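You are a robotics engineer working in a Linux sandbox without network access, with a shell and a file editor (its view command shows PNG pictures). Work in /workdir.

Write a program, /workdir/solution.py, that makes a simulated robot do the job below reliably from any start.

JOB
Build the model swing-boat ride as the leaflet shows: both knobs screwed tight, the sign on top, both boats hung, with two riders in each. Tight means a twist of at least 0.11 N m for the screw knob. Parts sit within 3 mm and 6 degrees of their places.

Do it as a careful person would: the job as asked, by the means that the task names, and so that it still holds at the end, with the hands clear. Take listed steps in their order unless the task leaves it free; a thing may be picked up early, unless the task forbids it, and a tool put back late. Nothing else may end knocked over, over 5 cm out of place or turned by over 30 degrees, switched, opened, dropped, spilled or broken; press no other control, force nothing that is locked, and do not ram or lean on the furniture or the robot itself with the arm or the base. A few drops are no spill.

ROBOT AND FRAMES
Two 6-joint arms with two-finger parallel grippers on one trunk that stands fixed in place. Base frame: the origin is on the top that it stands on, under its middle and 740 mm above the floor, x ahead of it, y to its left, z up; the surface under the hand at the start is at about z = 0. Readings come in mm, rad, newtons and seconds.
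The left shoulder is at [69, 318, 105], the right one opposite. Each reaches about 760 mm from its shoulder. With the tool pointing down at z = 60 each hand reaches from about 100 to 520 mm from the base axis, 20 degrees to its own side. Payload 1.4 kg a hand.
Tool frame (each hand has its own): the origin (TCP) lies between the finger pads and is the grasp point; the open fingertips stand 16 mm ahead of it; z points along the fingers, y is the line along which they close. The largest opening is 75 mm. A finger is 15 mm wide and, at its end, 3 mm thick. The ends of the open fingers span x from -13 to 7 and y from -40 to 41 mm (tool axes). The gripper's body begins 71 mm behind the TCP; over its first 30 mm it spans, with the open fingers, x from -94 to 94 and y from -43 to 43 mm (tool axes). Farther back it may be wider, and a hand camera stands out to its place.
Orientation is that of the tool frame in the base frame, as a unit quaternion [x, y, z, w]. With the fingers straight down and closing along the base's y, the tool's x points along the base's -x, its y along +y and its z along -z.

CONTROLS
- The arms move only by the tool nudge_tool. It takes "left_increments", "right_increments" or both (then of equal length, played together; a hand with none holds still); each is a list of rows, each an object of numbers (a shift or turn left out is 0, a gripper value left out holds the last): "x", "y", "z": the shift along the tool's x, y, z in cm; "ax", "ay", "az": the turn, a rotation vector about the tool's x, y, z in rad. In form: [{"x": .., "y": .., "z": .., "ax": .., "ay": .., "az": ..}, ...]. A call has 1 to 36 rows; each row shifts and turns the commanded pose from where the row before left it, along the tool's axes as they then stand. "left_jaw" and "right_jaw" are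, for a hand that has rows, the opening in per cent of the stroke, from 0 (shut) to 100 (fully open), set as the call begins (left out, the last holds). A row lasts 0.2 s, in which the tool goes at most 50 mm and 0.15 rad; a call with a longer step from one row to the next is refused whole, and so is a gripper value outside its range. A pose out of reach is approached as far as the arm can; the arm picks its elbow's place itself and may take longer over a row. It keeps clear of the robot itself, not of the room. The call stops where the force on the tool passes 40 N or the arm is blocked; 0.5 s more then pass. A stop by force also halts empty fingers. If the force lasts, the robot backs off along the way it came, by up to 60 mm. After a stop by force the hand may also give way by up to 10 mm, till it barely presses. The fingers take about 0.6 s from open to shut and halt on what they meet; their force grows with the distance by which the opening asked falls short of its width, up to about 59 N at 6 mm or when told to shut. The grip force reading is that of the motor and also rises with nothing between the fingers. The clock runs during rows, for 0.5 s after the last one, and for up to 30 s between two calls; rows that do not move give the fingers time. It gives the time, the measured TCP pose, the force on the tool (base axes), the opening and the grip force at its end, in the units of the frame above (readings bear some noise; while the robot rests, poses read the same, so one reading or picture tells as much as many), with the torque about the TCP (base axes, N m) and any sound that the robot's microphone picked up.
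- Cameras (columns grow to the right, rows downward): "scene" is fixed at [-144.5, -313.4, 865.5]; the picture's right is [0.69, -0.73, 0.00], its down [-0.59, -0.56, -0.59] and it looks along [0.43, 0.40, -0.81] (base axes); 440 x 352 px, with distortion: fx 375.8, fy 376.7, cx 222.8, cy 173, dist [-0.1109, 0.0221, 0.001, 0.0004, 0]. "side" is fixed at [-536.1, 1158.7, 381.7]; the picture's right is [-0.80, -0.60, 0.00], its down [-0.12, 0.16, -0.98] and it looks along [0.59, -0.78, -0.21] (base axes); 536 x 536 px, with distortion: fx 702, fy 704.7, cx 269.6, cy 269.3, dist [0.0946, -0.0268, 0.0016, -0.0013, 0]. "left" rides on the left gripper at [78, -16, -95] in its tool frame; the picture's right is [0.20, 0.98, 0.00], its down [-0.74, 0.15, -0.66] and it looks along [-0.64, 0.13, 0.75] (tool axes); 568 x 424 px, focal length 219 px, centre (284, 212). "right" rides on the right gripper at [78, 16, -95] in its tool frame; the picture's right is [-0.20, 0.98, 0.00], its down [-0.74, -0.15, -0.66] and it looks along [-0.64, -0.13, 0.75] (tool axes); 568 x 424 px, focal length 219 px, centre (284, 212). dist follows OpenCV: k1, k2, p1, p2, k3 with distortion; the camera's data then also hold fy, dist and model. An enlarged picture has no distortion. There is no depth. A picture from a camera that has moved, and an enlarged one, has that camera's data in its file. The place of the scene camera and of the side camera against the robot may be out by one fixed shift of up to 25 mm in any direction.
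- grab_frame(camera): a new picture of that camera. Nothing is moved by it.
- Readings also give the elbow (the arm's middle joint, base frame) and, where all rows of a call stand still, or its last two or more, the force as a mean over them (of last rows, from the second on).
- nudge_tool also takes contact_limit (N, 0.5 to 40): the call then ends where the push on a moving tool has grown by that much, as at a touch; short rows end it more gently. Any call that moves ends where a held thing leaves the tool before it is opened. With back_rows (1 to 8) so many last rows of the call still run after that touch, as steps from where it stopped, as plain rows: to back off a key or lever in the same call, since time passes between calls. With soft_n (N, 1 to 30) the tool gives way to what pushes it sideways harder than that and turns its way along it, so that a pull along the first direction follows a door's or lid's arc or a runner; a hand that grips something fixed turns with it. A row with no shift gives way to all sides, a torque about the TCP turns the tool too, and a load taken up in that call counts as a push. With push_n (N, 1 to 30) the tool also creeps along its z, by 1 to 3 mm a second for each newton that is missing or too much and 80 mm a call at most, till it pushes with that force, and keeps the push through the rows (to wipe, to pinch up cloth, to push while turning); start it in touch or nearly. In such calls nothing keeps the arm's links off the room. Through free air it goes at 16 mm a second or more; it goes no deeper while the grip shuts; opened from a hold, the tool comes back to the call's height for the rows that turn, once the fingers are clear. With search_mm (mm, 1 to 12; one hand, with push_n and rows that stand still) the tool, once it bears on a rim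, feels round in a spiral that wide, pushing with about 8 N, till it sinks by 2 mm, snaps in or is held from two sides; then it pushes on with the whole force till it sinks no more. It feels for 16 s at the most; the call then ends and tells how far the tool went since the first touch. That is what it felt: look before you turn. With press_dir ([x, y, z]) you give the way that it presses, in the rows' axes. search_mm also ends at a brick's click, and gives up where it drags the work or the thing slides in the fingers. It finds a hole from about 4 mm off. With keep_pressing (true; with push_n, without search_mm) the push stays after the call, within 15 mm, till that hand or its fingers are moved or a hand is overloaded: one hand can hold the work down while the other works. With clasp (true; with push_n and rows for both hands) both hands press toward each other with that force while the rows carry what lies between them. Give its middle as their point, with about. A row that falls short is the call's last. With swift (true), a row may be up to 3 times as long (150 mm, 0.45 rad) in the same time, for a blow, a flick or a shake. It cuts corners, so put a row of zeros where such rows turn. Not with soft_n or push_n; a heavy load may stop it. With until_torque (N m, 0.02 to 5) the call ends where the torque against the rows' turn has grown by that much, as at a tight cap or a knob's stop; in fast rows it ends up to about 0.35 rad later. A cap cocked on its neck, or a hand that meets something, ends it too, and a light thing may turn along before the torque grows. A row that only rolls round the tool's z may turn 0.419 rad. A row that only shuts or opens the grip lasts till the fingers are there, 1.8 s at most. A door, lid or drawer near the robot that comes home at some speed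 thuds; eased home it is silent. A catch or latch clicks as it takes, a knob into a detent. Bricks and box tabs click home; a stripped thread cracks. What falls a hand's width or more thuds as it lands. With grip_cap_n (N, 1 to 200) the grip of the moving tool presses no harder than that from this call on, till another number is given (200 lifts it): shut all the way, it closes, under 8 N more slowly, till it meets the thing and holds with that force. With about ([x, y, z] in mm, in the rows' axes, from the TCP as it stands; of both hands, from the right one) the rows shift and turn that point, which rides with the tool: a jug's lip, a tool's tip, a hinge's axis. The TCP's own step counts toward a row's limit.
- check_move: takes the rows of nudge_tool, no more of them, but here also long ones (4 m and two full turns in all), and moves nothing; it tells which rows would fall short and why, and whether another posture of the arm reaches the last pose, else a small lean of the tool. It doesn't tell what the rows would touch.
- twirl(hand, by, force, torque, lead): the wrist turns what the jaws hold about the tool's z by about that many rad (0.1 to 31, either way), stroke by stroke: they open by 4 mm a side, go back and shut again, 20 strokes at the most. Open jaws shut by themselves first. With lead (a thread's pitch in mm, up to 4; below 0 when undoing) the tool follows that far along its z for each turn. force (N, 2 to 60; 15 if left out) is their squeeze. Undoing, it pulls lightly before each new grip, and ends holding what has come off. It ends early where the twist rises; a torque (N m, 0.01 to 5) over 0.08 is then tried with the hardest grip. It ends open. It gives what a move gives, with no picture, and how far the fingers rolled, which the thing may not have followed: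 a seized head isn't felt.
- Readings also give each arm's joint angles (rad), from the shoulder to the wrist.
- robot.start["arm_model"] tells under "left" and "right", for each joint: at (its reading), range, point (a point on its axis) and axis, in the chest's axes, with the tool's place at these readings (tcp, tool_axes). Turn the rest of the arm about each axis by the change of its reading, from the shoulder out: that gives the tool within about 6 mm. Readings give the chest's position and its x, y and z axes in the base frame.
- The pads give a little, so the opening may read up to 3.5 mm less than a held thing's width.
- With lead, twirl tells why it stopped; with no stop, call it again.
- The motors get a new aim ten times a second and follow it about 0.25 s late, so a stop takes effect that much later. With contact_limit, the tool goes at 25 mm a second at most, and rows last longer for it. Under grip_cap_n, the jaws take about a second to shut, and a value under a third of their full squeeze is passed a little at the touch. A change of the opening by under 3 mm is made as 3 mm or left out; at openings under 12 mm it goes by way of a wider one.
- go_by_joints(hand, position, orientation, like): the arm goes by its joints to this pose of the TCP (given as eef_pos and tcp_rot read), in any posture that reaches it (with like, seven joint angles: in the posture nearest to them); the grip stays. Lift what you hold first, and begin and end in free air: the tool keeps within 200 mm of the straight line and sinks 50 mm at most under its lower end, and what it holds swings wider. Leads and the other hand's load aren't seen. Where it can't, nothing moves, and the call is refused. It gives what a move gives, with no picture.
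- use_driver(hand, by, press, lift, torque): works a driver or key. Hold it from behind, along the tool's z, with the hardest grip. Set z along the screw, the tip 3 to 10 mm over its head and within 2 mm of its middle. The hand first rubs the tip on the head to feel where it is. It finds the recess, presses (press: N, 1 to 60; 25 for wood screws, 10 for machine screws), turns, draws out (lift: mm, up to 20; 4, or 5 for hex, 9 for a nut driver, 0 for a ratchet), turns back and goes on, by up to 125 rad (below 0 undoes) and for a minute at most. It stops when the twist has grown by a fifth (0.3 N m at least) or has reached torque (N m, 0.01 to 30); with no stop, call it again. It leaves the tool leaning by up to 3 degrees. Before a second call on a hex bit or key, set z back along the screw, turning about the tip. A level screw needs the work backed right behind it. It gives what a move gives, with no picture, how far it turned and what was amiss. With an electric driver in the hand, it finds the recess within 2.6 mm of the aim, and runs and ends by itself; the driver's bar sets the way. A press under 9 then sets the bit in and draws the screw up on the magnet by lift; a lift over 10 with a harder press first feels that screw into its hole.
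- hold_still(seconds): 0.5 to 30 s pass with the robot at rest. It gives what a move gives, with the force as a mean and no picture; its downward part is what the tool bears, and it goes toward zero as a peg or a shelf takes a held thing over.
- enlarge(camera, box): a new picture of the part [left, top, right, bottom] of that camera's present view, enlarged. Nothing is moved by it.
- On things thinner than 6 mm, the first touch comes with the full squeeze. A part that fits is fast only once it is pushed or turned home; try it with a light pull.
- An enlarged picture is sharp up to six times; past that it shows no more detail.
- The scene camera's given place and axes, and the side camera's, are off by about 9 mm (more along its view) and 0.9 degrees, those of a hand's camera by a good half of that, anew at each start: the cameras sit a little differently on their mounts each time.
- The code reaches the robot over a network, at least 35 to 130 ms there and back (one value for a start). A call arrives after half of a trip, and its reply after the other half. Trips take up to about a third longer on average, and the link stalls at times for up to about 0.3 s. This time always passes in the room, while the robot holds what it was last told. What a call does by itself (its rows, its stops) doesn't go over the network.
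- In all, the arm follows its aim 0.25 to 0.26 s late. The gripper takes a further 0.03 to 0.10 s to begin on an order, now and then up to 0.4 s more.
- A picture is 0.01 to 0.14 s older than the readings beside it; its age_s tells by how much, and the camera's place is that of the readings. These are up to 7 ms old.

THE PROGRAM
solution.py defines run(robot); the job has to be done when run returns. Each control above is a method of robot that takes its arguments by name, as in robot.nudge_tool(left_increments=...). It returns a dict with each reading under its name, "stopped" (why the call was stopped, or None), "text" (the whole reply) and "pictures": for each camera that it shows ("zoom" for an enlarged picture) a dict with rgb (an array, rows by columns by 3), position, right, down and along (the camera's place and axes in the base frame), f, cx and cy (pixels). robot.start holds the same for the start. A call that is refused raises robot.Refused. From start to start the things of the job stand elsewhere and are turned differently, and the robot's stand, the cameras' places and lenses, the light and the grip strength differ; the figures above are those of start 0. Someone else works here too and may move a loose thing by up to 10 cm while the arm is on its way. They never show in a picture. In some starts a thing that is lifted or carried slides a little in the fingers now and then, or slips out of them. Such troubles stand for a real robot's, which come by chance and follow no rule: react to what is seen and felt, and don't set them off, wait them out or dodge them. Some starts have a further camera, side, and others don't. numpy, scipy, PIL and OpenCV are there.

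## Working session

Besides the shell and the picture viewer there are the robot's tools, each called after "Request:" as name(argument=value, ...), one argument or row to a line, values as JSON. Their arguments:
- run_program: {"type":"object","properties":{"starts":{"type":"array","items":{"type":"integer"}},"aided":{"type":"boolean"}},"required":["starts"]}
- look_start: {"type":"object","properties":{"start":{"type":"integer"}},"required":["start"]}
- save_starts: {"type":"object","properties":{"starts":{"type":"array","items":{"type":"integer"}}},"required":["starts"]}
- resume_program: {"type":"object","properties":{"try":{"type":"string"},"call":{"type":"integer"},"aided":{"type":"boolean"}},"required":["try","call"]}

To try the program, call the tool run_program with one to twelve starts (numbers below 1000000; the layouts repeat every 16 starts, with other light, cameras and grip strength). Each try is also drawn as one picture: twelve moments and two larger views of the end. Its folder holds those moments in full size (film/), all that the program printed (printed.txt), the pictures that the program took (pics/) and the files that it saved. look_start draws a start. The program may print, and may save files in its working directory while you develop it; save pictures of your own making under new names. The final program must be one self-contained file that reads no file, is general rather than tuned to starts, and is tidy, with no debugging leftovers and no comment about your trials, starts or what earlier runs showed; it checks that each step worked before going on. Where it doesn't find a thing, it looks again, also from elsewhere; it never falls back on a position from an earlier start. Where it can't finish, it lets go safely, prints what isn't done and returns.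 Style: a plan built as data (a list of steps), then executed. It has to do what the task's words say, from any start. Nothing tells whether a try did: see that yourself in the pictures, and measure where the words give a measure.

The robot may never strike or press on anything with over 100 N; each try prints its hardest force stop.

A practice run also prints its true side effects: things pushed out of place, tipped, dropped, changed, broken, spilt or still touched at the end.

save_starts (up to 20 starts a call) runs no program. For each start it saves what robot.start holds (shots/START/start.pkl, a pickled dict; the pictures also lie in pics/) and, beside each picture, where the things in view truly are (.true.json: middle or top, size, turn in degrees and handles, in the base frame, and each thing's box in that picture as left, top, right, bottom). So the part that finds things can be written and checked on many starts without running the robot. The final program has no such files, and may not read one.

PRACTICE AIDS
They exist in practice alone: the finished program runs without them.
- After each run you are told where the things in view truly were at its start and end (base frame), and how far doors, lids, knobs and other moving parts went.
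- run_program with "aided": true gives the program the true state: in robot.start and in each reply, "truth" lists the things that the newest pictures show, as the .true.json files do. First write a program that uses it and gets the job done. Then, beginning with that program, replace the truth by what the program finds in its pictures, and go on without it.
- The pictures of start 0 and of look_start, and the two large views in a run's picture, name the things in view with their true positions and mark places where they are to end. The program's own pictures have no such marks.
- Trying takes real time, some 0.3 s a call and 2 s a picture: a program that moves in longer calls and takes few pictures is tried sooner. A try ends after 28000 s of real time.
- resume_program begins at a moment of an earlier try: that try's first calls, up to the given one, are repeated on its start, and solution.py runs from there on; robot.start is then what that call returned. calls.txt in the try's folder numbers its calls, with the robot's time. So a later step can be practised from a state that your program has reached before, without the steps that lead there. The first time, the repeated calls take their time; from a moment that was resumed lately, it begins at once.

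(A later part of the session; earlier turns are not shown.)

```bash
cd /workdir/dev; ls; wc -l p*.py; cat final.sh build.sh dryall.sh; cat p6_arm.py
```

```text
b1.py
build.sh
bundle.py
c1.py
c10.py
c2.py
c3.py
c4.py
c5.py
c6.py
c7.py
c8.py
c9.py
d1.py
d2.py
d3.py
devlib.py
devrun.py
dry.py
dryall.sh
e1.py
e2.py
e3.py
e4.py
e5.py
ed.py
f1.py
f2.py
final.sh
g.py
g1.py
h1.py
h10.py
h11.py
h12.py
h13.py
h14.py
h15.py
h16.py
h17.py
h18.py
h19.py
h2.py
h20.py
h21.py
h3.py
h4.py
h5.py
h6.py
h7.py
h8.py
h9.py
i1.py
i2.py
i3.py
i4.py
i5.py
i6.py
k1.py
k2.py
k3.py
kin.py
ld.py
lp.py
m1.py
map.py
meas.py
meas2.py
mont.py
off.py
p0_head.py
p1_geom.py
p2_vision.py
p3_kin.py
p4_parts.py
p5_track.py
p6_arm.py
p7_plan.py
p8_act.py
p8a_find.py
p8b_scout.py
p9_steps.py
p9a_build.py
p9b_run.py
shapes_dev.py
t1.py
t2.py
t3.py
x1.py
x10.py
x11.py
x12.py
x13.py
x14.py
x15.py
x16.py
x17.py
x18.py
x19.py
x2.py
x20.py
x21.py
x22.py
x23.py
x24.py
x25.py
x26.py
x27.py
x28.py
x3.py
x4.py
x5.py
x6.py
x7.py
x8.py
x9.py
xj.py
xlib.py
    11 p0_head.py
   164 p1_geom.py
   139 p2_vision.py
    83 p3_kin.py
    72 p4_parts.py
   144 p5_track.py
   149 p6_arm.py
   159 p7_plan.py
   127 p8_act.py
   186 p8a_find.py
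   144 p8b_scout.py
   266 p9_steps.py
   247 p9a_build.py
   204 p9b_run.py
  2095 total
#!/bin/bash
cd /workdir/dev; cat p0_* p1_* p2_* p3_* p4_* p5_* p6_* p7_* p8_* p8a_* p8b_* p9_* p9a_* p9b_* > ../solution.py; python3 -m py_compile ../solution.py
#!/bin/bash
cd /workdir/dev; cat p0_* p1_* p2_* p3_* p4_* p5_* p6_* p7_* p8_* p8a_* p8b_* p9_* p9a_* p9b_* devlib.py devrun.py "$@" > ../solution.py; python3 -m py_compile ../solution.py
cd /workdir/dev
(OMP_NUM_THREADS=1 python3 dry.py 0 1 2 3 4 5 6 7 > /tmp/d1 2>&1 &  OMP_NUM_THREADS=1 python3 dry.py 8 9 10 11 12 13 14 15 >/tmp/d2 2>&1; wait); cat /tmp/d1 /tmp/d2 | sed 's/ | / /g' | awk '{s="";for(i=1;i<=NF;i++) if($i!~/^\*?o[0-9]/ && $i!~/^L(fra|bea|kno|sig|bas)/ && $i!~/^park/) s=s" "$i; print s}' | sed 's/\[[^]]*\]//g' | cut -c1-230


# ---------------------------------------------------------------- the arms

STROKE = 75.0
OFFSET_DOUBT = np.radians([2.5, 0.6, 0.7, 2.5, 1.3, 1.4])
SLACK = np.radians([0.14, 0.03, 0.0, 0.03, 0.075, 0.055])
SAG = np.radians([0, 0.2, -0.05, 0.33, 0.7, 0]) / 100
FRICTION = np.radians([0.27, 0.6, 0.5, 0.5, 0.4, 0.37])
STIFFNESS = 1000 * np.array([80, 80, 80, 12, 10, 10])
GRIPPER_MIDDLE = (-40, 0, -90)
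ELBOW_LIMIT = np.radians(152)
PARKED = {"left": (80, 280, 250, 30), "right": (-60, 300, 250, 30)}
ROW_KEYS = ("x", "y", "z", "ax", "ay", "az")


class Arm:
    """An arm's readings, its last command, and where its tool truly is by the errors learnt from pictures."""

    def __init__(self, world, name, start):
        self.world, self.name = world, name
        self.kin = Kinematics(start["arm_model"][name], start["chest position"])
        self.kin.high[2] = min(self.kin.high[2], ELBOW_LIMIT)
        self.mount = Body(world, "mount", None, None, pose(self.kin.points[0]), spread(10, 6, 4, 0.4, 1.2))
        self.offsets, self.stray = world.grow(OFFSET_DOUBT), world.grow(np.zeros(6))
        self.q, self.slack, self.band = None, np.zeros(6), FRICTION
        self.cache, self.viewed, self.held, self.grip = (None, None), np.eye(4), None, None
        self.fingers = [Body(world, "finger", finger_shape(side), self, np.eye(4), spread()) for side in SIDES]
        self.read(start)
        self.command = self.aim = self.q
        lens = start["pictures"][name]
        mounted = inverse(self.kin.forward(self.q)[0]) @ camera_pose(lens)
        self.camera = Body(world, "camera", camera_shape(), self, mounted, spread(4, 4, 9, 0.6, 0.6, 0.6))
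        self.camera.gains = np.ones(3)
        self.lens = Picture(lens, self.camera)
        self.palm = Body(world, "palm", palm_shape(), self, np.eye(4), spread())
        self.parked = self.posted(*PARKED[name])

    def read(self, reply):
        T = pose(reply[self.name + "_eef_pos"], Rotation.from_quat(reply[self.name + "_tcp_rot"]).as_matrix())
        q = self.kin.solve(T)
        if q is None:
            q = np.array(reply[self.name + "_joint angles"])[JOINTS]
        if self.q is not None and abs(q - self.q).max() > 0.002:
            self.slack = np.clip(self.slack - (q - self.q), -SLACK, SLACK)
            self.forget(0.08, min(0.9, np.exp(-4 * abs(q - self.q).max())))
        self.q, self.width = q, reply[self.name + "_gripper_width"]
        self.force = np.array(reply[self.name + "_contact_force"])
        self.grip_force = reply[self.name + "_finger_force"]
        for finger, side in zip(self.fingers, SIDES):
            finger.local = shift(y=side * self.width / 2)

    @contextlib.contextmanager
    def supposing(self, q):
        """Within this, the arm counts as standing in another posture."""
        actual, self.q = self.q, q
        try:
            yield
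        finally:
            self.q = actual

    def forget(self, degrees, kept=0.0):
        """Lets the joints' passing errors fade; new ones of this size take their place."""
        world, slots = self.world, self.stray
        world.state[slots] *= kept
        world.doubt[slots, :] *= kept
        world.doubt[:, slots] *= kept
        world.doubt[slots, slots] += np.eye(6) * np.radians(degrees) ** 2 * (1 - kept ** 2)

    def error(self, q):
        """True less read joint angles, leaving out what passes."""
        return self.world.state[self.offsets] - SAG * self.kin.jacobian(q, None, GRIPPER_MIDDLE)[2]

    def frames(self):
        key = self.q.tobytes() + self.world.state[self.mount.slots.start:self.stray.stop].tobytes() + self.mount.local.tobytes()
        if self.cache[0] != key:
            self.cache = key, self.chain(self.q, self.slack + self.world.state[self.stray])
        return self.cache[1]

    def chain(self, q, passing=0.0):
        """True tool pose, joint axes and joint points at these readings."""
        T, axes, points = self.kin.forward(q + self.error(q) + passing)
        M = self.mount.pose @ shift(*-self.kin.points[0])
        return M @ T, axes @ M[:3, :3].T, apply(M, points)

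    @property
    def pose(self):
        return self.frames()[0]

    def motions(self):
        _, axes, points = self.frames()
        G = self.mount.motions()
        G[:, self.offsets] = G[:, self.stray] = np.vstack([np.cross(points, axes).T, axes.T])
        return G

    def carrier(self):
        return self

    def joints_for(self, T):
        """Readings at which the tool truly stands at T; None out of reach."""
        q = self.kin.solve(pose(self.kin.points[0]) @ inverse(self.mount.pose) @ T)
        return None if q is None else q - self.error(q)

    def joints_near(self, T):
        """The same for a pose close by, where the errors just seen still hold."""
        there, here = self.joints_for(T), self.joints_for(self.pose)
        if there is None or here is None:
            raise Setback(f"the {self.name} arm is out of reach")
        return self.q + there - here

    def lead(self, force, point):
        """How far the command has to lead the soft joints for a point riding on the tool to push with this force."""
        return force @ self.kin.jacobian(self.q, None, apply(inverse(self.pose), point))[:3] / STIFFNESS

    def rows(self, commands):
        """Rows of nudge_tool that lead the command through these joint angles."""
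        rows = []
        for q in np.clip(commands, self.kin.low + 0.012, self.kin.high - 0.012):
            A, B = self.kin.forward(self.command)[0], self.kin.forward(q)[0]
            way, self.command = gap(A, B), q
            count = int(max(np.linalg.norm(way[:3]) / 48, np.linalg.norm(way[3:]) / 0.145)) + 1
            for k in range(count):
                step = inverse(between(A, B, k / count)) @ between(A, B, (k + 1) / count)
                rows.append(dict(zip(ROW_KEYS, np.r_[step[:3, 3] / 10, turn_of(step)].tolist())))
        return rows

    def balls(self, q):
        """Centres and radii of balls that cover the arm (first rows) and the gripper (last four)."""
        T, _, points = self.kin.forward(q)
        joints = np.vstack([points[0] * [1, 1, 0], points[1:4], apply(T, self.kin.wrist)])
        links = [np.linspace(a, b, count, endpoint=False) for a, b, count in zip(joints, joints[1:], (2, 6, 6, 2))]
        gripper = apply(T, [(-44, 0, -150), (-44, 0, -80), (-8, 0, -18), (88, 0, -112)])
        return np.vstack([*links, gripper]), np.r_[50, 50, [36] * 14, 38, 76, 64, 36]

    def berth(self, q):
        """Those balls, and two for the wrist's and the elbow's motors, as wide as the robot keeps its arms apart."""
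        T, axes, points = self.kin.forward(q)
        forearm = unit(points[3] - points[2])
        motors = apply(T, self.kin.wrist) + 60 * axes[4], points[2] + 40 * forearm + 60 * np.cross(forearm, axes[1])
        return np.vstack([self.balls(q)[0], *motors]), np.r_[50, 50, [55] * 6, [66] * 8, 65, 84, 60, 40, 62, 88]

    def posted(self, azimuth, radius, height, tilt, roll=0):
        """A tool pose given round the arm's own base."""
        foot = pose(self.kin.points[0] * [1, 1, 0]) @ spin(Z, azimuth)
        return foot @ tool_pose((radius, 0, height), 0, tilt) @ spin(Z, roll)

    def levers(self, q):
        """About how far (mm) the hand goes for a radian of each joint."""
        return np.linalg.norm(self.kin.jacobian(q)[:3], axis=0) * 0.6 + 60
```

```bash
cd /workdir/dev; cat p7_plan.py
```

```text
# ---------------------------------------------------------------- planning

MAST = np.linspace((0, 0, 0), (-90, 15, 300), 8), 45.0


class Setback(Exception):
    """A step did not work out; the message says how."""


# A family of grips: the point of the thing that the pads close on, `bite` mm ahead of the TCP; the tool's azimuths and
# tilts; the thing's width there, the openings for letting go and for taking; the height to come from; a merit; and
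# the turn about the thing's y axis that gives the axes in which all this is told.
Hold = collections.namedtuple("Hold", "point azimuths tilts bite width release opening hover merit lying", defaults=[0, 0])
ALL_ROUND, ASLANT = range(0, 360, 10), range(-40, 41, 10)
HOLDS = {
    "base": [Hold((side * 115.7, 0, 17), (90, 270), range(-20, 41, 10), 11, 18.6, 27, 29, 35) for side in SIDES],
    "frame": [Hold((0, 0, 124), (0, 180), range(-30, 51, 5), 6, 27, 40, 46, 35),
              Hold((0, 0, 124), (90, 270), range(0, 51, 5), 6, 11.6, 26, 32, 35, -1)],
    "beam": [Hold((0, 0, 0), (0, 180), range(-35, 51, 5), 8, 18, 34, 40, 30)],
    "knob": [Hold((0, 0, 15), ALL_ROUND, range(0, 46, 5), 8, 26, 38, 46, 32)],
    "sign": [Hold((0, 0, 20), (0, 180), range(-35, 56, 5), 4, 6, 26, 30, 36)],
    "boat": [Hold((0, 0, 128), (90, 270), range(-35, 66, 5), 10, 7.6, 15.5, 28, 30)],
    "hung boat": [Hold((0, y, z), (90, 270), range(-50, 66, 5), 12, 7.6, 17, 17, 18) for y, z in ((0, 129), (-12, 122))],
    "fallen boat": [hold for s in SIDES for hold in (
        Hold((-s * 108, 0, 0), (0, 180), ASLANT, 11, 36, 48, 50, 40, 0, s * 90),
        Hold((-s * 87, 15.1, 0), (0, 180), ASLANT, 11, 6.2, 20, 24, 40, 0, s * 90),
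        Hold((-s * 40, 0, 0), (0, 180), ASLANT, 8, 6, 20, 24, 40, 0, s * 90),
        *(Hold((-s * 10.9, y, 9), (90, 270), ASLANT, 12, DECK, 34, 38, 40, -0.5, s * 90) for y in (-20, 20)))],
    "rider": [Hold((0, 0, 14), ALL_ROUND, range(-15, 16, 5), 11, 18, 27, 38, 42)],
}


class Grip:
    """One way to hold a thing; pose is the tool's in the thing's axes."""

    def __init__(self, hold, azimuth, tilt):
        axes = spin(Y, hold.lying)
        self.hold, self.point, self.azimuth, self.tilt = hold, apply(axes, hold.point), azimuth, tilt
        self.width, self.release, self.opening, self.hover = hold.width, hold.release, hold.opening, hold.hover
        self.pose = axes @ tool_pose(hold.point, azimuth, tilt) @ shift(z=-hold.bite)
        self.merit = hold.merit - abs(tilt) / 70


def grips_for(holds):
    return [Grip(hold, azimuth, tilt) for hold in holds for azimuth in hold.azimuths for tilt in hold.tilts]


def fallen(thing):
    return thing.kind == "boat" and lean(thing.pose) > 35


def between_balls(centres, radii, other_centres, other_radii):
    return (np.linalg.norm(centres[:, None] - other_centres, axis=2) - radii[:, None] - other_radii).min()


class Space:
    """The free room round one arm, with the things standing as they do now and the other arm as it is or parked."""

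    def __init__(self, arm, other, fixtures, skip, parked):
        self.arm, self.other = arm, other.berth(other.joints_for(other.parked) if parked else other.q)
        bodies = [body for body in arm.world.bodies if body.shape and body.found and body not in skip
                  and body.carrier() in (None, None if parked else other)]
        self.obstacles = [(body.shape, body.pose) for body in bodies] + fixtures
        self.middles = np.array([apply(T, shape.middle) for shape, T in self.obstacles])
        self.radii = np.array([shape.radius for shape, _ in self.obstacles])
        self.load = arm.held and arm.held not in skip and (arm.held.shape, arm.held.local)

    def hand_room(self, T, width, cap):
        arm = self.arm
        moving = [(finger.shape, shift(y=side * width / 2)) for finger, side in zip(arm.fingers, SIDES)]
        moving += [(arm.palm.shape, np.eye(4)), (arm.camera.shape, arm.camera.local)] + ([self.load] if self.load else [])
        for shape, local in moving:
            A = T @ local
            gaps = np.linalg.norm(self.middles - apply(A, shape.middle), axis=1) - self.radii - shape.radius
            for k in np.flatnonzero(gaps < cap):
                cap = apart(*self.obstacles[k], shape, A, cap)
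                if cap <= 0:
                    return cap
        return cap

    def arm_room(self, q):
        """Distance of the arm from the robot's other parts and of its links from the things."""
        centres, radii = self.arm.balls(q)
        room = min(between_balls(*self.arm.berth(q), *self.other), between_balls(centres[2:], radii[2:], *MAST),
                   between_balls(centres[-4:], radii[-4:], centres[:7], radii[:7]), 30)
        links = centres[3:-4]
        for k in np.flatnonzero(np.linalg.norm(self.middles[:, None] - links, axis=2).min(1) < self.radii + 50):
            shape, T = self.obstacles[k]
            room = min(room, shape.distance(apply(inverse(T), links), 70) - 40)
        return room

    def room(self, q, width, cap):
        if self.arm.kin.room(q) < 0.015:
            return -5.0
        cap = min(cap, self.arm_room(q))
        return cap if cap <= 0 else self.hand_room(self.arm.chain(q)[0], width, cap)

    def passable(self, a, b, width, margin):
        """Whether the straight way between two postures keeps the margin."""
        length = abs(b - a) @ self.arm.levers(a)
        done = 0.0
        while done < length:
            room = self.room(a + (b - a) * done / length, width, margin + 20)
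            if room < margin:
                return False
            done += max(5.0, 1.5 * (room - margin / 2))
        return True

    def route(self, goal, width):
        """Postures that lead from the present one to the goal; two trees grow toward each other."""
        kin = self.arm.kin
        start = np.clip(self.arm.q, kin.low + 0.02, kin.high - 0.02)
        ends = min(self.room(q, width, 25) for q in (start, goal))
        if ends <= 0:
            raise Setback(f"the {self.arm.name} arm has no room")
        random = np.random.default_rng(0)
        for margin in (min(14.0, 0.8 * ends), min(7.0, 0.6 * ends)):
            trees = [[start]], [[goal]]
            if self.passable(start, goal, width, margin):
                return [goal]
            for trial in range(250):
                own, other = trees[trial % 2], trees[1 - trial % 2]
                path = own[random.integers(len(own))]
                T = self.arm.chain(path[-1])[0]
                step = random.normal([0, 0, 60], [45, 45, 40]) * random.uniform(0.4, 1.6)
                q = self.arm.joints_for(pose(step) @ T @ spin(Y, -random.uniform(-10, 25)))
                if q is None:
                    continue
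                q = np.clip(q, kin.low + 0.06, kin.high - 0.06)
                if self.room(q, width, margin + 1) < margin or not self.passable(path[-1], q, width, margin):
                    continue
                own.append(path + [q])
                for meeting in sorted(other, key=lambda p: -self.arm.chain(p[-1])[0][2, 3])[:2]:
                    if self.passable(q, meeting[-1], width, margin):
                        whole = own[-1] + meeting[::-1]
                        return self.shortened(whole[::-1] if trial % 2 else whole, width, margin)[1:]
        raise Setback(f"the {self.arm.name} arm finds no free way")

    def shortened(self, path, width, margin):
        for skip in range(len(path) - 2, 0, -1):
            if self.passable(path[skip - 1], path[skip + 1], width, margin):
                del path[skip]
        return path

    def merit(self, poses, widths, least):
        """How good a series of tool poses is by its room, or None where one can't be taken."""
        postures = [self.arm.joints_for(T) for T in poses]
        joint_room = min(self.arm.kin.room(q) for q in postures)
        if joint_room < 0.05 * least:
            return None
        room = 8.0
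        for q, width in zip(postures, widths):
            room = self.room(q, width, room)
            if room < least:
                return None
        stretch = max(0.0, 0.9 - min(q[2] for q in postures))
        return np.log(room) + np.log(min(joint_room, 0.22)) / 2 - stretch
```

```bash
cd /workdir/dev; cat p0_head.py p1_geom.py p2_vision.py p3_kin.py
```

```text
"""Builds the model swing-boat ride in the order of its leaflet."""
import collections
import contextlib
import itertools

import cv2
import numpy as np
from scipy.spatial import ConvexHull
from scipy.spatial.transform import Rotation


# ---------------------------------------------------------------- geometry

X, Y, Z = np.eye(3)


def unit(v):
    return v / np.maximum(np.linalg.norm(v, axis=-1, keepdims=True), 1e-12)


def turn(vector):
    """Rotation matrix of a rotation vector (rad)."""
    return cv2.Rodrigues(np.asarray(vector, float))[0]


def turn_of(matrix):
    """Rotation vector (rad) of a rotation matrix."""
    return Rotation.from_matrix(matrix[:3, :3]).as_rotvec()


def pose(position=(0, 0, 0), rotation=None):
    T = np.eye(4)
    T[:3, 3] = position
    if rotation is not None:
        T[:3, :3] = rotation
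    return T


def shift(x=0.0, y=0.0, z=0.0):
    return pose((x, y, z))


def spin(axis, degrees):
    return pose(rotation=turn(axis * np.radians(degrees)))


def inverse(T):
    return pose(-T[:3, :3].T @ T[:3, 3], T[:3, :3].T)


def apply(T, points):
    return np.asarray(points, float) @ T[:3, :3].T + T[:3, 3]


def small(step):
    """Pose of six numbers: a shift (mm) and a rotation vector (rad)."""
    return pose(step[:3], turn(step[3:]))


def gap(A, B):
    """Shift and rotation vector, in the common frame's axes, that take pose A to pose B."""
    return np.r_[B[:3, 3] - A[:3, 3], turn_of(B[:3, :3] @ A[:3, :3].T)]


def between(A, B, part):
    step = gap(A, B) * part
    return pose(A[:3, 3] + step[:3], turn(step[3:]) @ A[:3, :3])


def heading(T):
    return np.degrees(np.arctan2(T[1, 0], T[0, 0]))


def lean(T):
    return np.degrees(np.arccos(np.clip(T[2, 2], -1, 1)))


class Solid:
    """A convex piece of one colour."""

    def __init__(self, points, colour):
        points = np.asarray(points, float)
        hull = ConvexHull(points)
        _, first, face = np.unique(hull.equations.round(5) + 0.0, axis=0, return_index=True, return_inverse=True)
        self.planes, self.colour = hull.equations[first], colour
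        self.corners, self.triangles = points[hull.vertices], points[hull.simplices]
        self.normals = hull.equations[:, :3]
        self.middle = (self.corners.min(0) + self.corners.max(0)) / 2
        self.radius = np.linalg.norm(self.corners - self.middle, axis=1).max()
        face = face.ravel()
        self.edges = [(points[a], points[b], self.planes[face[i], :3], self.planes[face[j], :3])
                      for i, corners in enumerate(hull.simplices)
                      for k, j in enumerate(hull.neighbors[i]) if i < j and face[i] != face[j]
                      for a, b in [np.delete(corners, k)]]

    def depth(self, points):
        """How far outside (above 0) or inside (below 0) the points lie."""
        return (points @ self.planes[:, :3].T + self.planes[:, 3]).max(1)

    def hit(self, origin, rays):
        """Distance along each unit ray to the piece, inf where it misses."""
        found = np.full(len(rays), np.inf)
        to_middle = self.middle - origin
        near = np.flatnonzero(to_middle @ to_middle - np.maximum(rays @ to_middle, 0) ** 2 < self.radius ** 2)
        if len(near):
            slope = rays[near] @ self.planes[:, :3].T
            reach = -(self.planes[:, :3] @ origin + self.planes[:, 3]) / np.where(abs(slope) < 1e-9, 1e-9, slope)
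            enter = np.where(slope < -1e-9, reach, 0).max(1)
            leave = np.where(slope < -1e-9, np.inf, reach).min(1)
            found[near] = np.where(enter < leave, enter, np.inf)
        return found


def box(x, y, z, colour):
    return Solid([(a, b, c) for a in x for b in y for c in z], colour)


def slab(outline, axis, half, colour):
    """An outline (across, up), thickened along the x (0) or y (1) axis."""
    return Solid([(s, a, up) if axis == 0 else (a, s, up) for a, up in outline for s in (-half, half)], colour)


def circle(radius, count=24):
    angle = (np.arange(count) + 0.5) * 2 * np.pi / count
    return radius * (1 + (np.pi / count) ** 2 / 3) * np.c_[np.cos(angle), np.sin(angle)]


def lathe(profile, colour, axis=2, count=24):
    """A turned piece from (radius, height) pairs, round the z (2) or x (0) axis."""
    return Solid([(a, b, h) if axis == 2 else (h, a, b) for r, h in profile for a, b in circle(r, count)], colour)


def oblong(half_x, half_y):
    return np.array([(-half_x, -half_y), (half_x, -half_y), (half_x, half_y), (-half_x, half_y)], float)


class Shape:
    """A thing's solids and the rims of its holes, with points spread along all their edges."""

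    def __init__(self, solids, rims=(), spacing=1.5):
        self.solids = solids
        rows = []
        for index, solid in enumerate(solids):
            rows += [(a, b, m, n, index, False) for a, b, m, n in solid.edges]
        for index, outline, height in rims:
            loop = np.c_[outline, np.full(len(outline), height)]
            rows += [(a, b, Z, unit(np.cross(Z, b - a)), index, True) for a, b in zip(loop, np.roll(loop, -1, 0))]
        counts = [max(1, round(np.linalg.norm(row[1] - row[0]) / spacing)) for row in rows]
        start, end, first, second, owner, rim = (np.repeat(np.array(column), counts, axis=0) for column in zip(*rows))
        points = start + (end - start) * np.concatenate([(np.arange(n) + 0.5) / n for n in counts])[:, None]
        free = np.all([solid.depth(points) > -0.2 for solid in solids], axis=0)
        self.points, self.tangents = points[free], unit(end - start)[free]
        self.first, self.second, self.owner, self.rim = first[free], second[free], owner[free], rim[free]
        self.corners = np.vstack([solid.corners for solid in solids])
        self.low, self.high = self.corners.min(0), self.corners.max(0)
        self.middle = (self.low + self.high) / 2
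        self.radius = np.linalg.norm(self.corners - self.middle, axis=1).max()
        self.planes = np.vstack([solid.planes for solid in solids])
        self.firsts = np.cumsum([0] + [len(solid.planes) for solid in solids[:-1]])
        probes = np.vstack([self.corners, self.points])
        self.probes = probes[np.unique(probes // 2.5, axis=0, return_index=True)[1]]

    def distance(self, points, cap):
        """How far the nearest of the points is from the shape, up to the cap; below 0 inside."""
        near = points[np.all((points > self.low - cap) & (points < self.high + cap), axis=1)]
        if not len(near):
            return cap
        return min(cap, np.maximum.reduceat(near @ self.planes[:, :3].T + self.planes[:, 3], self.firsts, axis=1).min())


def apart(first, A, second, B, cap):
    """Distance between two shapes at the poses A and B, up to the cap."""
    T = inverse(A) @ B
    cap = first.distance(apply(T, second.probes), cap)
    return second.distance(apply(inverse(T), first.probes), cap) if cap > 0 else cap


# ---------------------------------------------------------------- seeing

# Colour: hue range (degrees), saturation range and brightness range.
COLOURS = {
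    "green": ((95, 175), (0.2, 2), (0.08, 2)),
    "lawn": ((46, 175), (0.19, 2), (0.08, 2)),
    "red": ((-20, 11), (0.36, 2), (0.15, 2)),
    "yellow": ((38, 68), (0.33, 2), (0.35, 2)),
    "orange": ((10, 31), (0.61, 2), (0.33, 2)),
    "blue": ((-155, -75), (0.3, 2), (0.12, 2)),
    "wood": ((16, 40), (0.29, 0.66), (0.15, 2)),
    "white": ((-999, 999), (-1, 0.26), (0.47, 2)),
    "dark": ((-999, 999), (-1, 2), (-1, 0.36)),
    "finger": ((-999, 999), (-1, 0.3), (-1, 0.55)),
}
SOFTNESS = (5.0, 0.12, 0.15)
GREY = np.array([1.05, 1.0, 0.945])


def likeness(rgb, colour):
    """How well (0 to 1) pixels, as floats from 0 to 1, match a named colour."""
    hsv = cv2.cvtColor(rgb, cv2.COLOR_RGB2HSV)
    hsv[..., 0] = (hsv[..., 0] + 180) % 360 - 180
    if colour in ("orange", "wood"):
        hsv[..., 1] *= 1 + 0.035 * np.clip(27 - hsv[..., 0], 0, 9)
    match = 1.0
    for k, (low, high) in enumerate(COLOURS[colour]):
        match = match * np.clip(0.5 + np.minimum(hsv[..., k] - low, high - hsv[..., k]) / SOFTNESS[k], 0, 1)
    return match


def camera_pose(data):
    return pose(data["position"], Rotation.from_matrix(np.c_[data["right"], data["down"], data["along"]]).as_matrix())


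class Picture:
    """An undistorted picture; points are given in the camera's frame (right, down, along)."""

    def __init__(self, data, camera):
        self.rgb, self.camera = (data["rgb"] * camera.gains / 255).astype(np.float32), camera
        self.f, self.centre = data["f"], np.array([data["cx"], data["cy"]]) - 0.5
        self.size = np.array(self.rgb.shape[1::-1])

    def project(self, points):
        return points[..., :2] / np.maximum(points[..., 2:], 1e-3) * self.f + self.centre

    def rays(self, pixels):
        return unit(np.c_[(pixels - self.centre) / self.f, np.ones(len(pixels))])

    def holds(self, pixels, margin=0):
        return np.all((pixels >= margin) & (pixels <= self.size - 1 - margin), axis=-1)

    def sample(self, pixels):
        pixels = pixels.astype(np.float32)
        return cv2.remap(self.rgb, pixels[..., 0], pixels[..., 1], cv2.INTER_LINEAR, borderMode=cv2.BORDER_REPLICATE)


def cast(rays, scene):
    """Distance to, and colour of, what each ray from the camera meets first; scene lists (shape, pose)."""
    nearest, colour = np.full(len(rays), np.inf), np.full(len(rays), "", dtype="U8")
    for shape, T in scene:
        middle = apply(T, shape.middle)
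        near = np.flatnonzero(middle @ middle - np.maximum(rays @ middle, 0) ** 2 < shape.radius ** 2)
        if len(near):
            origin, local = inverse(T)[:3, 3], rays[near] @ T[:3, :3]
            for solid in shape.solids:
                distance = solid.hit(origin, local)
                first = distance < nearest[near]
                nearest[near[first]], colour[near[first]] = distance[first], solid.colour
    return nearest, colour


def outline(picture, shape, T, scene, most=220):
    """Edge points of a shape that should show in the picture: indices, and outward normals in it."""
    view = shape.points - inverse(T)[:3, 3]
    facing = np.sum(view * shape.first, 1), np.sum(view * shape.second, 1)
    index = np.flatnonzero(np.where(shape.rim, facing[0] < -0.15 * np.linalg.norm(view, axis=1),
                                    facing[0] * facing[1] < 0))
    points = apply(T, shape.points[index])
    pixels = picture.project(points)
    keep = (points[:, 2] > 15) & picture.holds(pixels, 4)
    keep &= np.array([solid.colour in COLOURS for solid in shape.solids])[shape.owner[index]]
    index, points, pixels = index[keep], points[keep], pixels[keep]
    if not len(index):
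        return index, pixels
    ahead = picture.project(points + 0.1 * shape.tangents[index] @ T[:3, :3].T) - pixels
    normals = unit(ahead[:, ::-1] * [1, -1])
    outward = np.where(shape.rim[index, None], shape.second[index], shape.first[index] + shape.second[index])
    middles = apply(T, np.array([solid.middle for solid in shape.solids])[shape.owner[index]])
    inner = np.where(shape.rim[index, None], points - 0.1 * outward @ T[:3, :3].T, points + 0.01 * (middles - points))
    normals *= np.where(np.sum((picture.project(inner) - pixels) * normals, 1) > 0, -1, 1)[:, None]
    cell = np.c_[pixels // 2.5, np.round(normals)].astype(int)
    pick = np.sort(np.unique(cell, axis=0, return_index=True)[1])
    pick = pick[np.linspace(0, len(pick) - 1, min(len(pick), 2 * most)).astype(int)]
    index, points, pixels, normals = index[pick], points[pick], pixels[pick], normals[pick]

    distance = np.linalg.norm(points, axis=1)
    own = np.array([solid.colour for solid in shape.solids])[shape.owner[index]]
    depth, colour = cast(picture.rays(np.vstack([pixels - 1.5 * normals, pixels + 2.5 * normals])), scene)
    (inside, outside), (near, far) = colour.reshape(2, -1), depth.reshape(2, -1)
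    slack = np.where(shape.rim[index], 3 + 20 * distance / picture.f, 0)
    keep = (inside == own) & (cast(unit(points), scene)[0] > distance - 1.5)
    keep &= np.where(shape.rim[index], (outside == own) & (np.minimum(near, far) > distance - slack),
                     (outside != own) & (far > distance - 6))
    pick = np.flatnonzero(keep)
    pick = pick[np.linspace(0, len(pick) - 1, min(len(pick), most)).astype(int)]
    return index[pick], normals[pick]


def find_edges(picture, pixels, normals, colours, rims, reach):
    """Searches along each normal for the thing's edge: offsets (px) and how clear each edge is (0 to 1)."""
    band = 3
    offsets = np.arange(-reach - band - 1, reach + band + 2)
    line = pixels[:, None] + offsets[None, :, None] * normals[:, None]
    across = (normals[:, ::-1] * [1, -1])[:, None]
    rgb = sum(picture.sample(line + side * across) for side in (-1, 0, 1)) / np.float32(3)
    level = np.zeros(rgb.shape[:2])
    for colour in set(colours):
        level[colours == colour] = likeness(rgb[colours == colour], colour)
    total, light = np.cumsum(level, 1), np.cumsum(rgb[..., 1] + 0.02, 1)
    at = np.arange(band + 1, len(offsets) - band - 1)
    within, beyond = (total[:, at - 1] - total[:, at - band - 1]) / band, (total[:, at + band] - total[:, at]) / band
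    brightening = (light[:, at + band] - light[:, at]) / (light[:, at - 1] - light[:, at - band - 1])
    step = np.where(rims[:, None], np.clip(3 - 3 * brightening, 0, 1) * within, within - beyond)
    step = np.where((colours == "finger")[:, None], np.clip(3 - 3 / brightening, 0, 1) * within, step)
    step = np.where((colours == "white")[:, None], np.maximum(step, np.clip(5 - 5 * brightening, 0, 1) * within), step)
    slope = np.zeros(rgb.shape[:2])
    slope[:, 1:-1] = np.linalg.norm(rgb[:, 2:] - rgb[:, :-2], axis=2)
    clear = np.maximum(step, 0) * np.clip(slope[:, at] / 0.15, 0, 1)
    clear *= picture.holds(line[:, at], 2)
    score = clear * (1 + slope[:, at]) * np.exp(-0.5 * (offsets[at] / (reach + 1)) ** 2)
    rows, best = np.arange(len(pixels)), score.argmax(1)
    around = at[best, None] + np.arange(-1, 2)
    peak = np.take_along_axis(around, slope[rows[:, None], around].argmax(1)[:, None], 1)[:, 0]
    before, top, after = (slope[rows, peak + k] for k in (-1, 0, 1))
    fine = np.clip(0.5 * (after - before) / np.maximum(2 * top - before - after, 1e-3), -0.7, 0.7)
    return offsets[peak] + fine, clear[rows, best]


# ---------------------------------------------------------------- the arms' kinematics

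JOINTS = [0, 1, 3, 4, 5, 6]
DOWN = np.diag([-1.0, 1.0, -1.0, 1.0])


def tool_pose(position, azimuth, tilt):
    """Fingers closing level, leaning from straight down toward the azimuth by the tilt (degrees)."""
    return pose(position) @ spin(Z, azimuth) @ spin(Y, -tilt) @ DOWN


def wrap(angle):
    return (angle + np.pi) % (2 * np.pi) - np.pi


class Kinematics:
    """One arm as its motors read it: a turning base, three parallel hinges and a two-joint wrist."""

    def __init__(self, model, chest):
        self.at = np.array(model["at"])[JOINTS]
        self.low, self.high = np.array(model["range"])[JOINTS].T
        self.points = np.array(model["point"])[JOINTS] + chest
        self.axes = unit(np.array(model["axis"])[JOINTS])
        self.tool = pose(np.add(model["tcp"], chest), Rotation.from_matrix(np.transpose(model["tool_axes"])).as_matrix())
        self.crosses = np.cross(self.axes[:, None], -np.eye(3))
        along = np.linalg.lstsq(np.c_[self.axes[4], -self.axes[5]], self.points[5] - self.points[4], rcond=None)[0]
        wrist = self.points[4] + along[0] * self.axes[4]
        self.wrist = apply(inverse(self.tool), wrist)
        self.roll_axis, self.bend_axis = self.axes[5] @ self.tool[:3, :3], self.axes[4] @ self.tool[:3, :3]
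        out = np.cross(self.axes[1], Z)
        self.azimuth = np.arctan2(out[1], out[0])
        flat = lambda v: v @ out + 1j * v[..., 2]
        chain = flat(np.vstack([self.points[1:4], wrist]) - self.points[0])
        self.shoulder, self.links = chain[0], np.diff(chain)
        self.bend_way = np.sign(np.cross(self.axes[4], self.axes[5]) @ self.axes[1])
        self.roll_way = flat(self.axes[5])
        self.bend = np.arcsin(self.axes[5] @ self.axes[1])
        self.bend_flat = flat(self.axes[4])

    def forward(self, q):
        """The tool's pose, and each joint's axis and point."""
        angle = (q - self.at)[:, None, None]
        turns = np.eye(3) + np.sin(angle) * self.crosses + (1 - np.cos(angle)) * self.crosses @ self.crosses
        R, t, axes, points = np.eye(3), np.zeros(3), np.zeros((6, 3)), np.zeros((6, 3))
        for j in range(6):
            axes[j], points[j] = R @ self.axes[j], R @ self.points[j] + t
            R = R @ turns[j]
            t = points[j] - R @ self.points[j]
        return pose(t, R) @ self.tool, axes, points

    def jacobian(self, q, point=None, on_tool=(0, 0, 0)):
        """Shift of a point riding on the tool, and the tool's turn, for each joint's turn."""
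        T, axes, points = self.forward(q)
        return np.vstack([np.cross(axes, (apply(T, on_tool) if point is None else point) - points).T, axes.T])

    def solve(self, T):
        """Joint angles for a tool pose, elbow up; None where the arm is too short."""
        wrist = apply(T, self.wrist) - self.points[0]
        azimuth = np.arctan2(wrist[1], wrist[0])
        out = np.array([np.cos(azimuth), np.sin(azimuth), 0])
        side, roll_axis = np.cross(Z, out), T[:3, :3] @ self.roll_axis
        pitch = (roll_axis @ out + 1j * roll_axis[2]) / self.roll_way
        pitch /= abs(pitch) + 1e-12
        span = wrist @ out + 1j * wrist[2] - pitch * self.links[2] - self.shoulder
        upper, fore = abs(self.links[:2])
        cosine = (abs(span) ** 2 + upper ** 2 - fore ** 2) / (2 * abs(span) * upper)
        if abs(cosine) > 1:
            return None
        elbow = upper * span / abs(span) * np.exp(1j * np.arccos(cosine))
        hinges = np.diff(np.r_[0, -np.angle([elbow / self.links[0], (span - elbow) / self.links[1], pitch])])
        bend_axis = (pitch * self.bend_flat).real * out + (pitch * self.bend_flat).imag * Z
        carried = T[:3, :3] @ self.bend_axis
        change = np.r_[(azimuth - self.azimuth) * self.axes[0, 2], hinges,
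                       (np.arcsin(np.clip(roll_axis @ side, -1, 1)) - self.bend) * self.bend_way,
                       np.arctan2(np.cross(bend_axis, carried) @ roll_axis, bend_axis @ carried)]
        middle = (self.low + self.high) / 2
        return middle + wrap(self.at + change - middle)

    def room(self, q):
        """How far (rad) the joints are from their ends."""
        return -1.0 if q is None else float(np.minimum(q - self.low, self.high - q).min())
```

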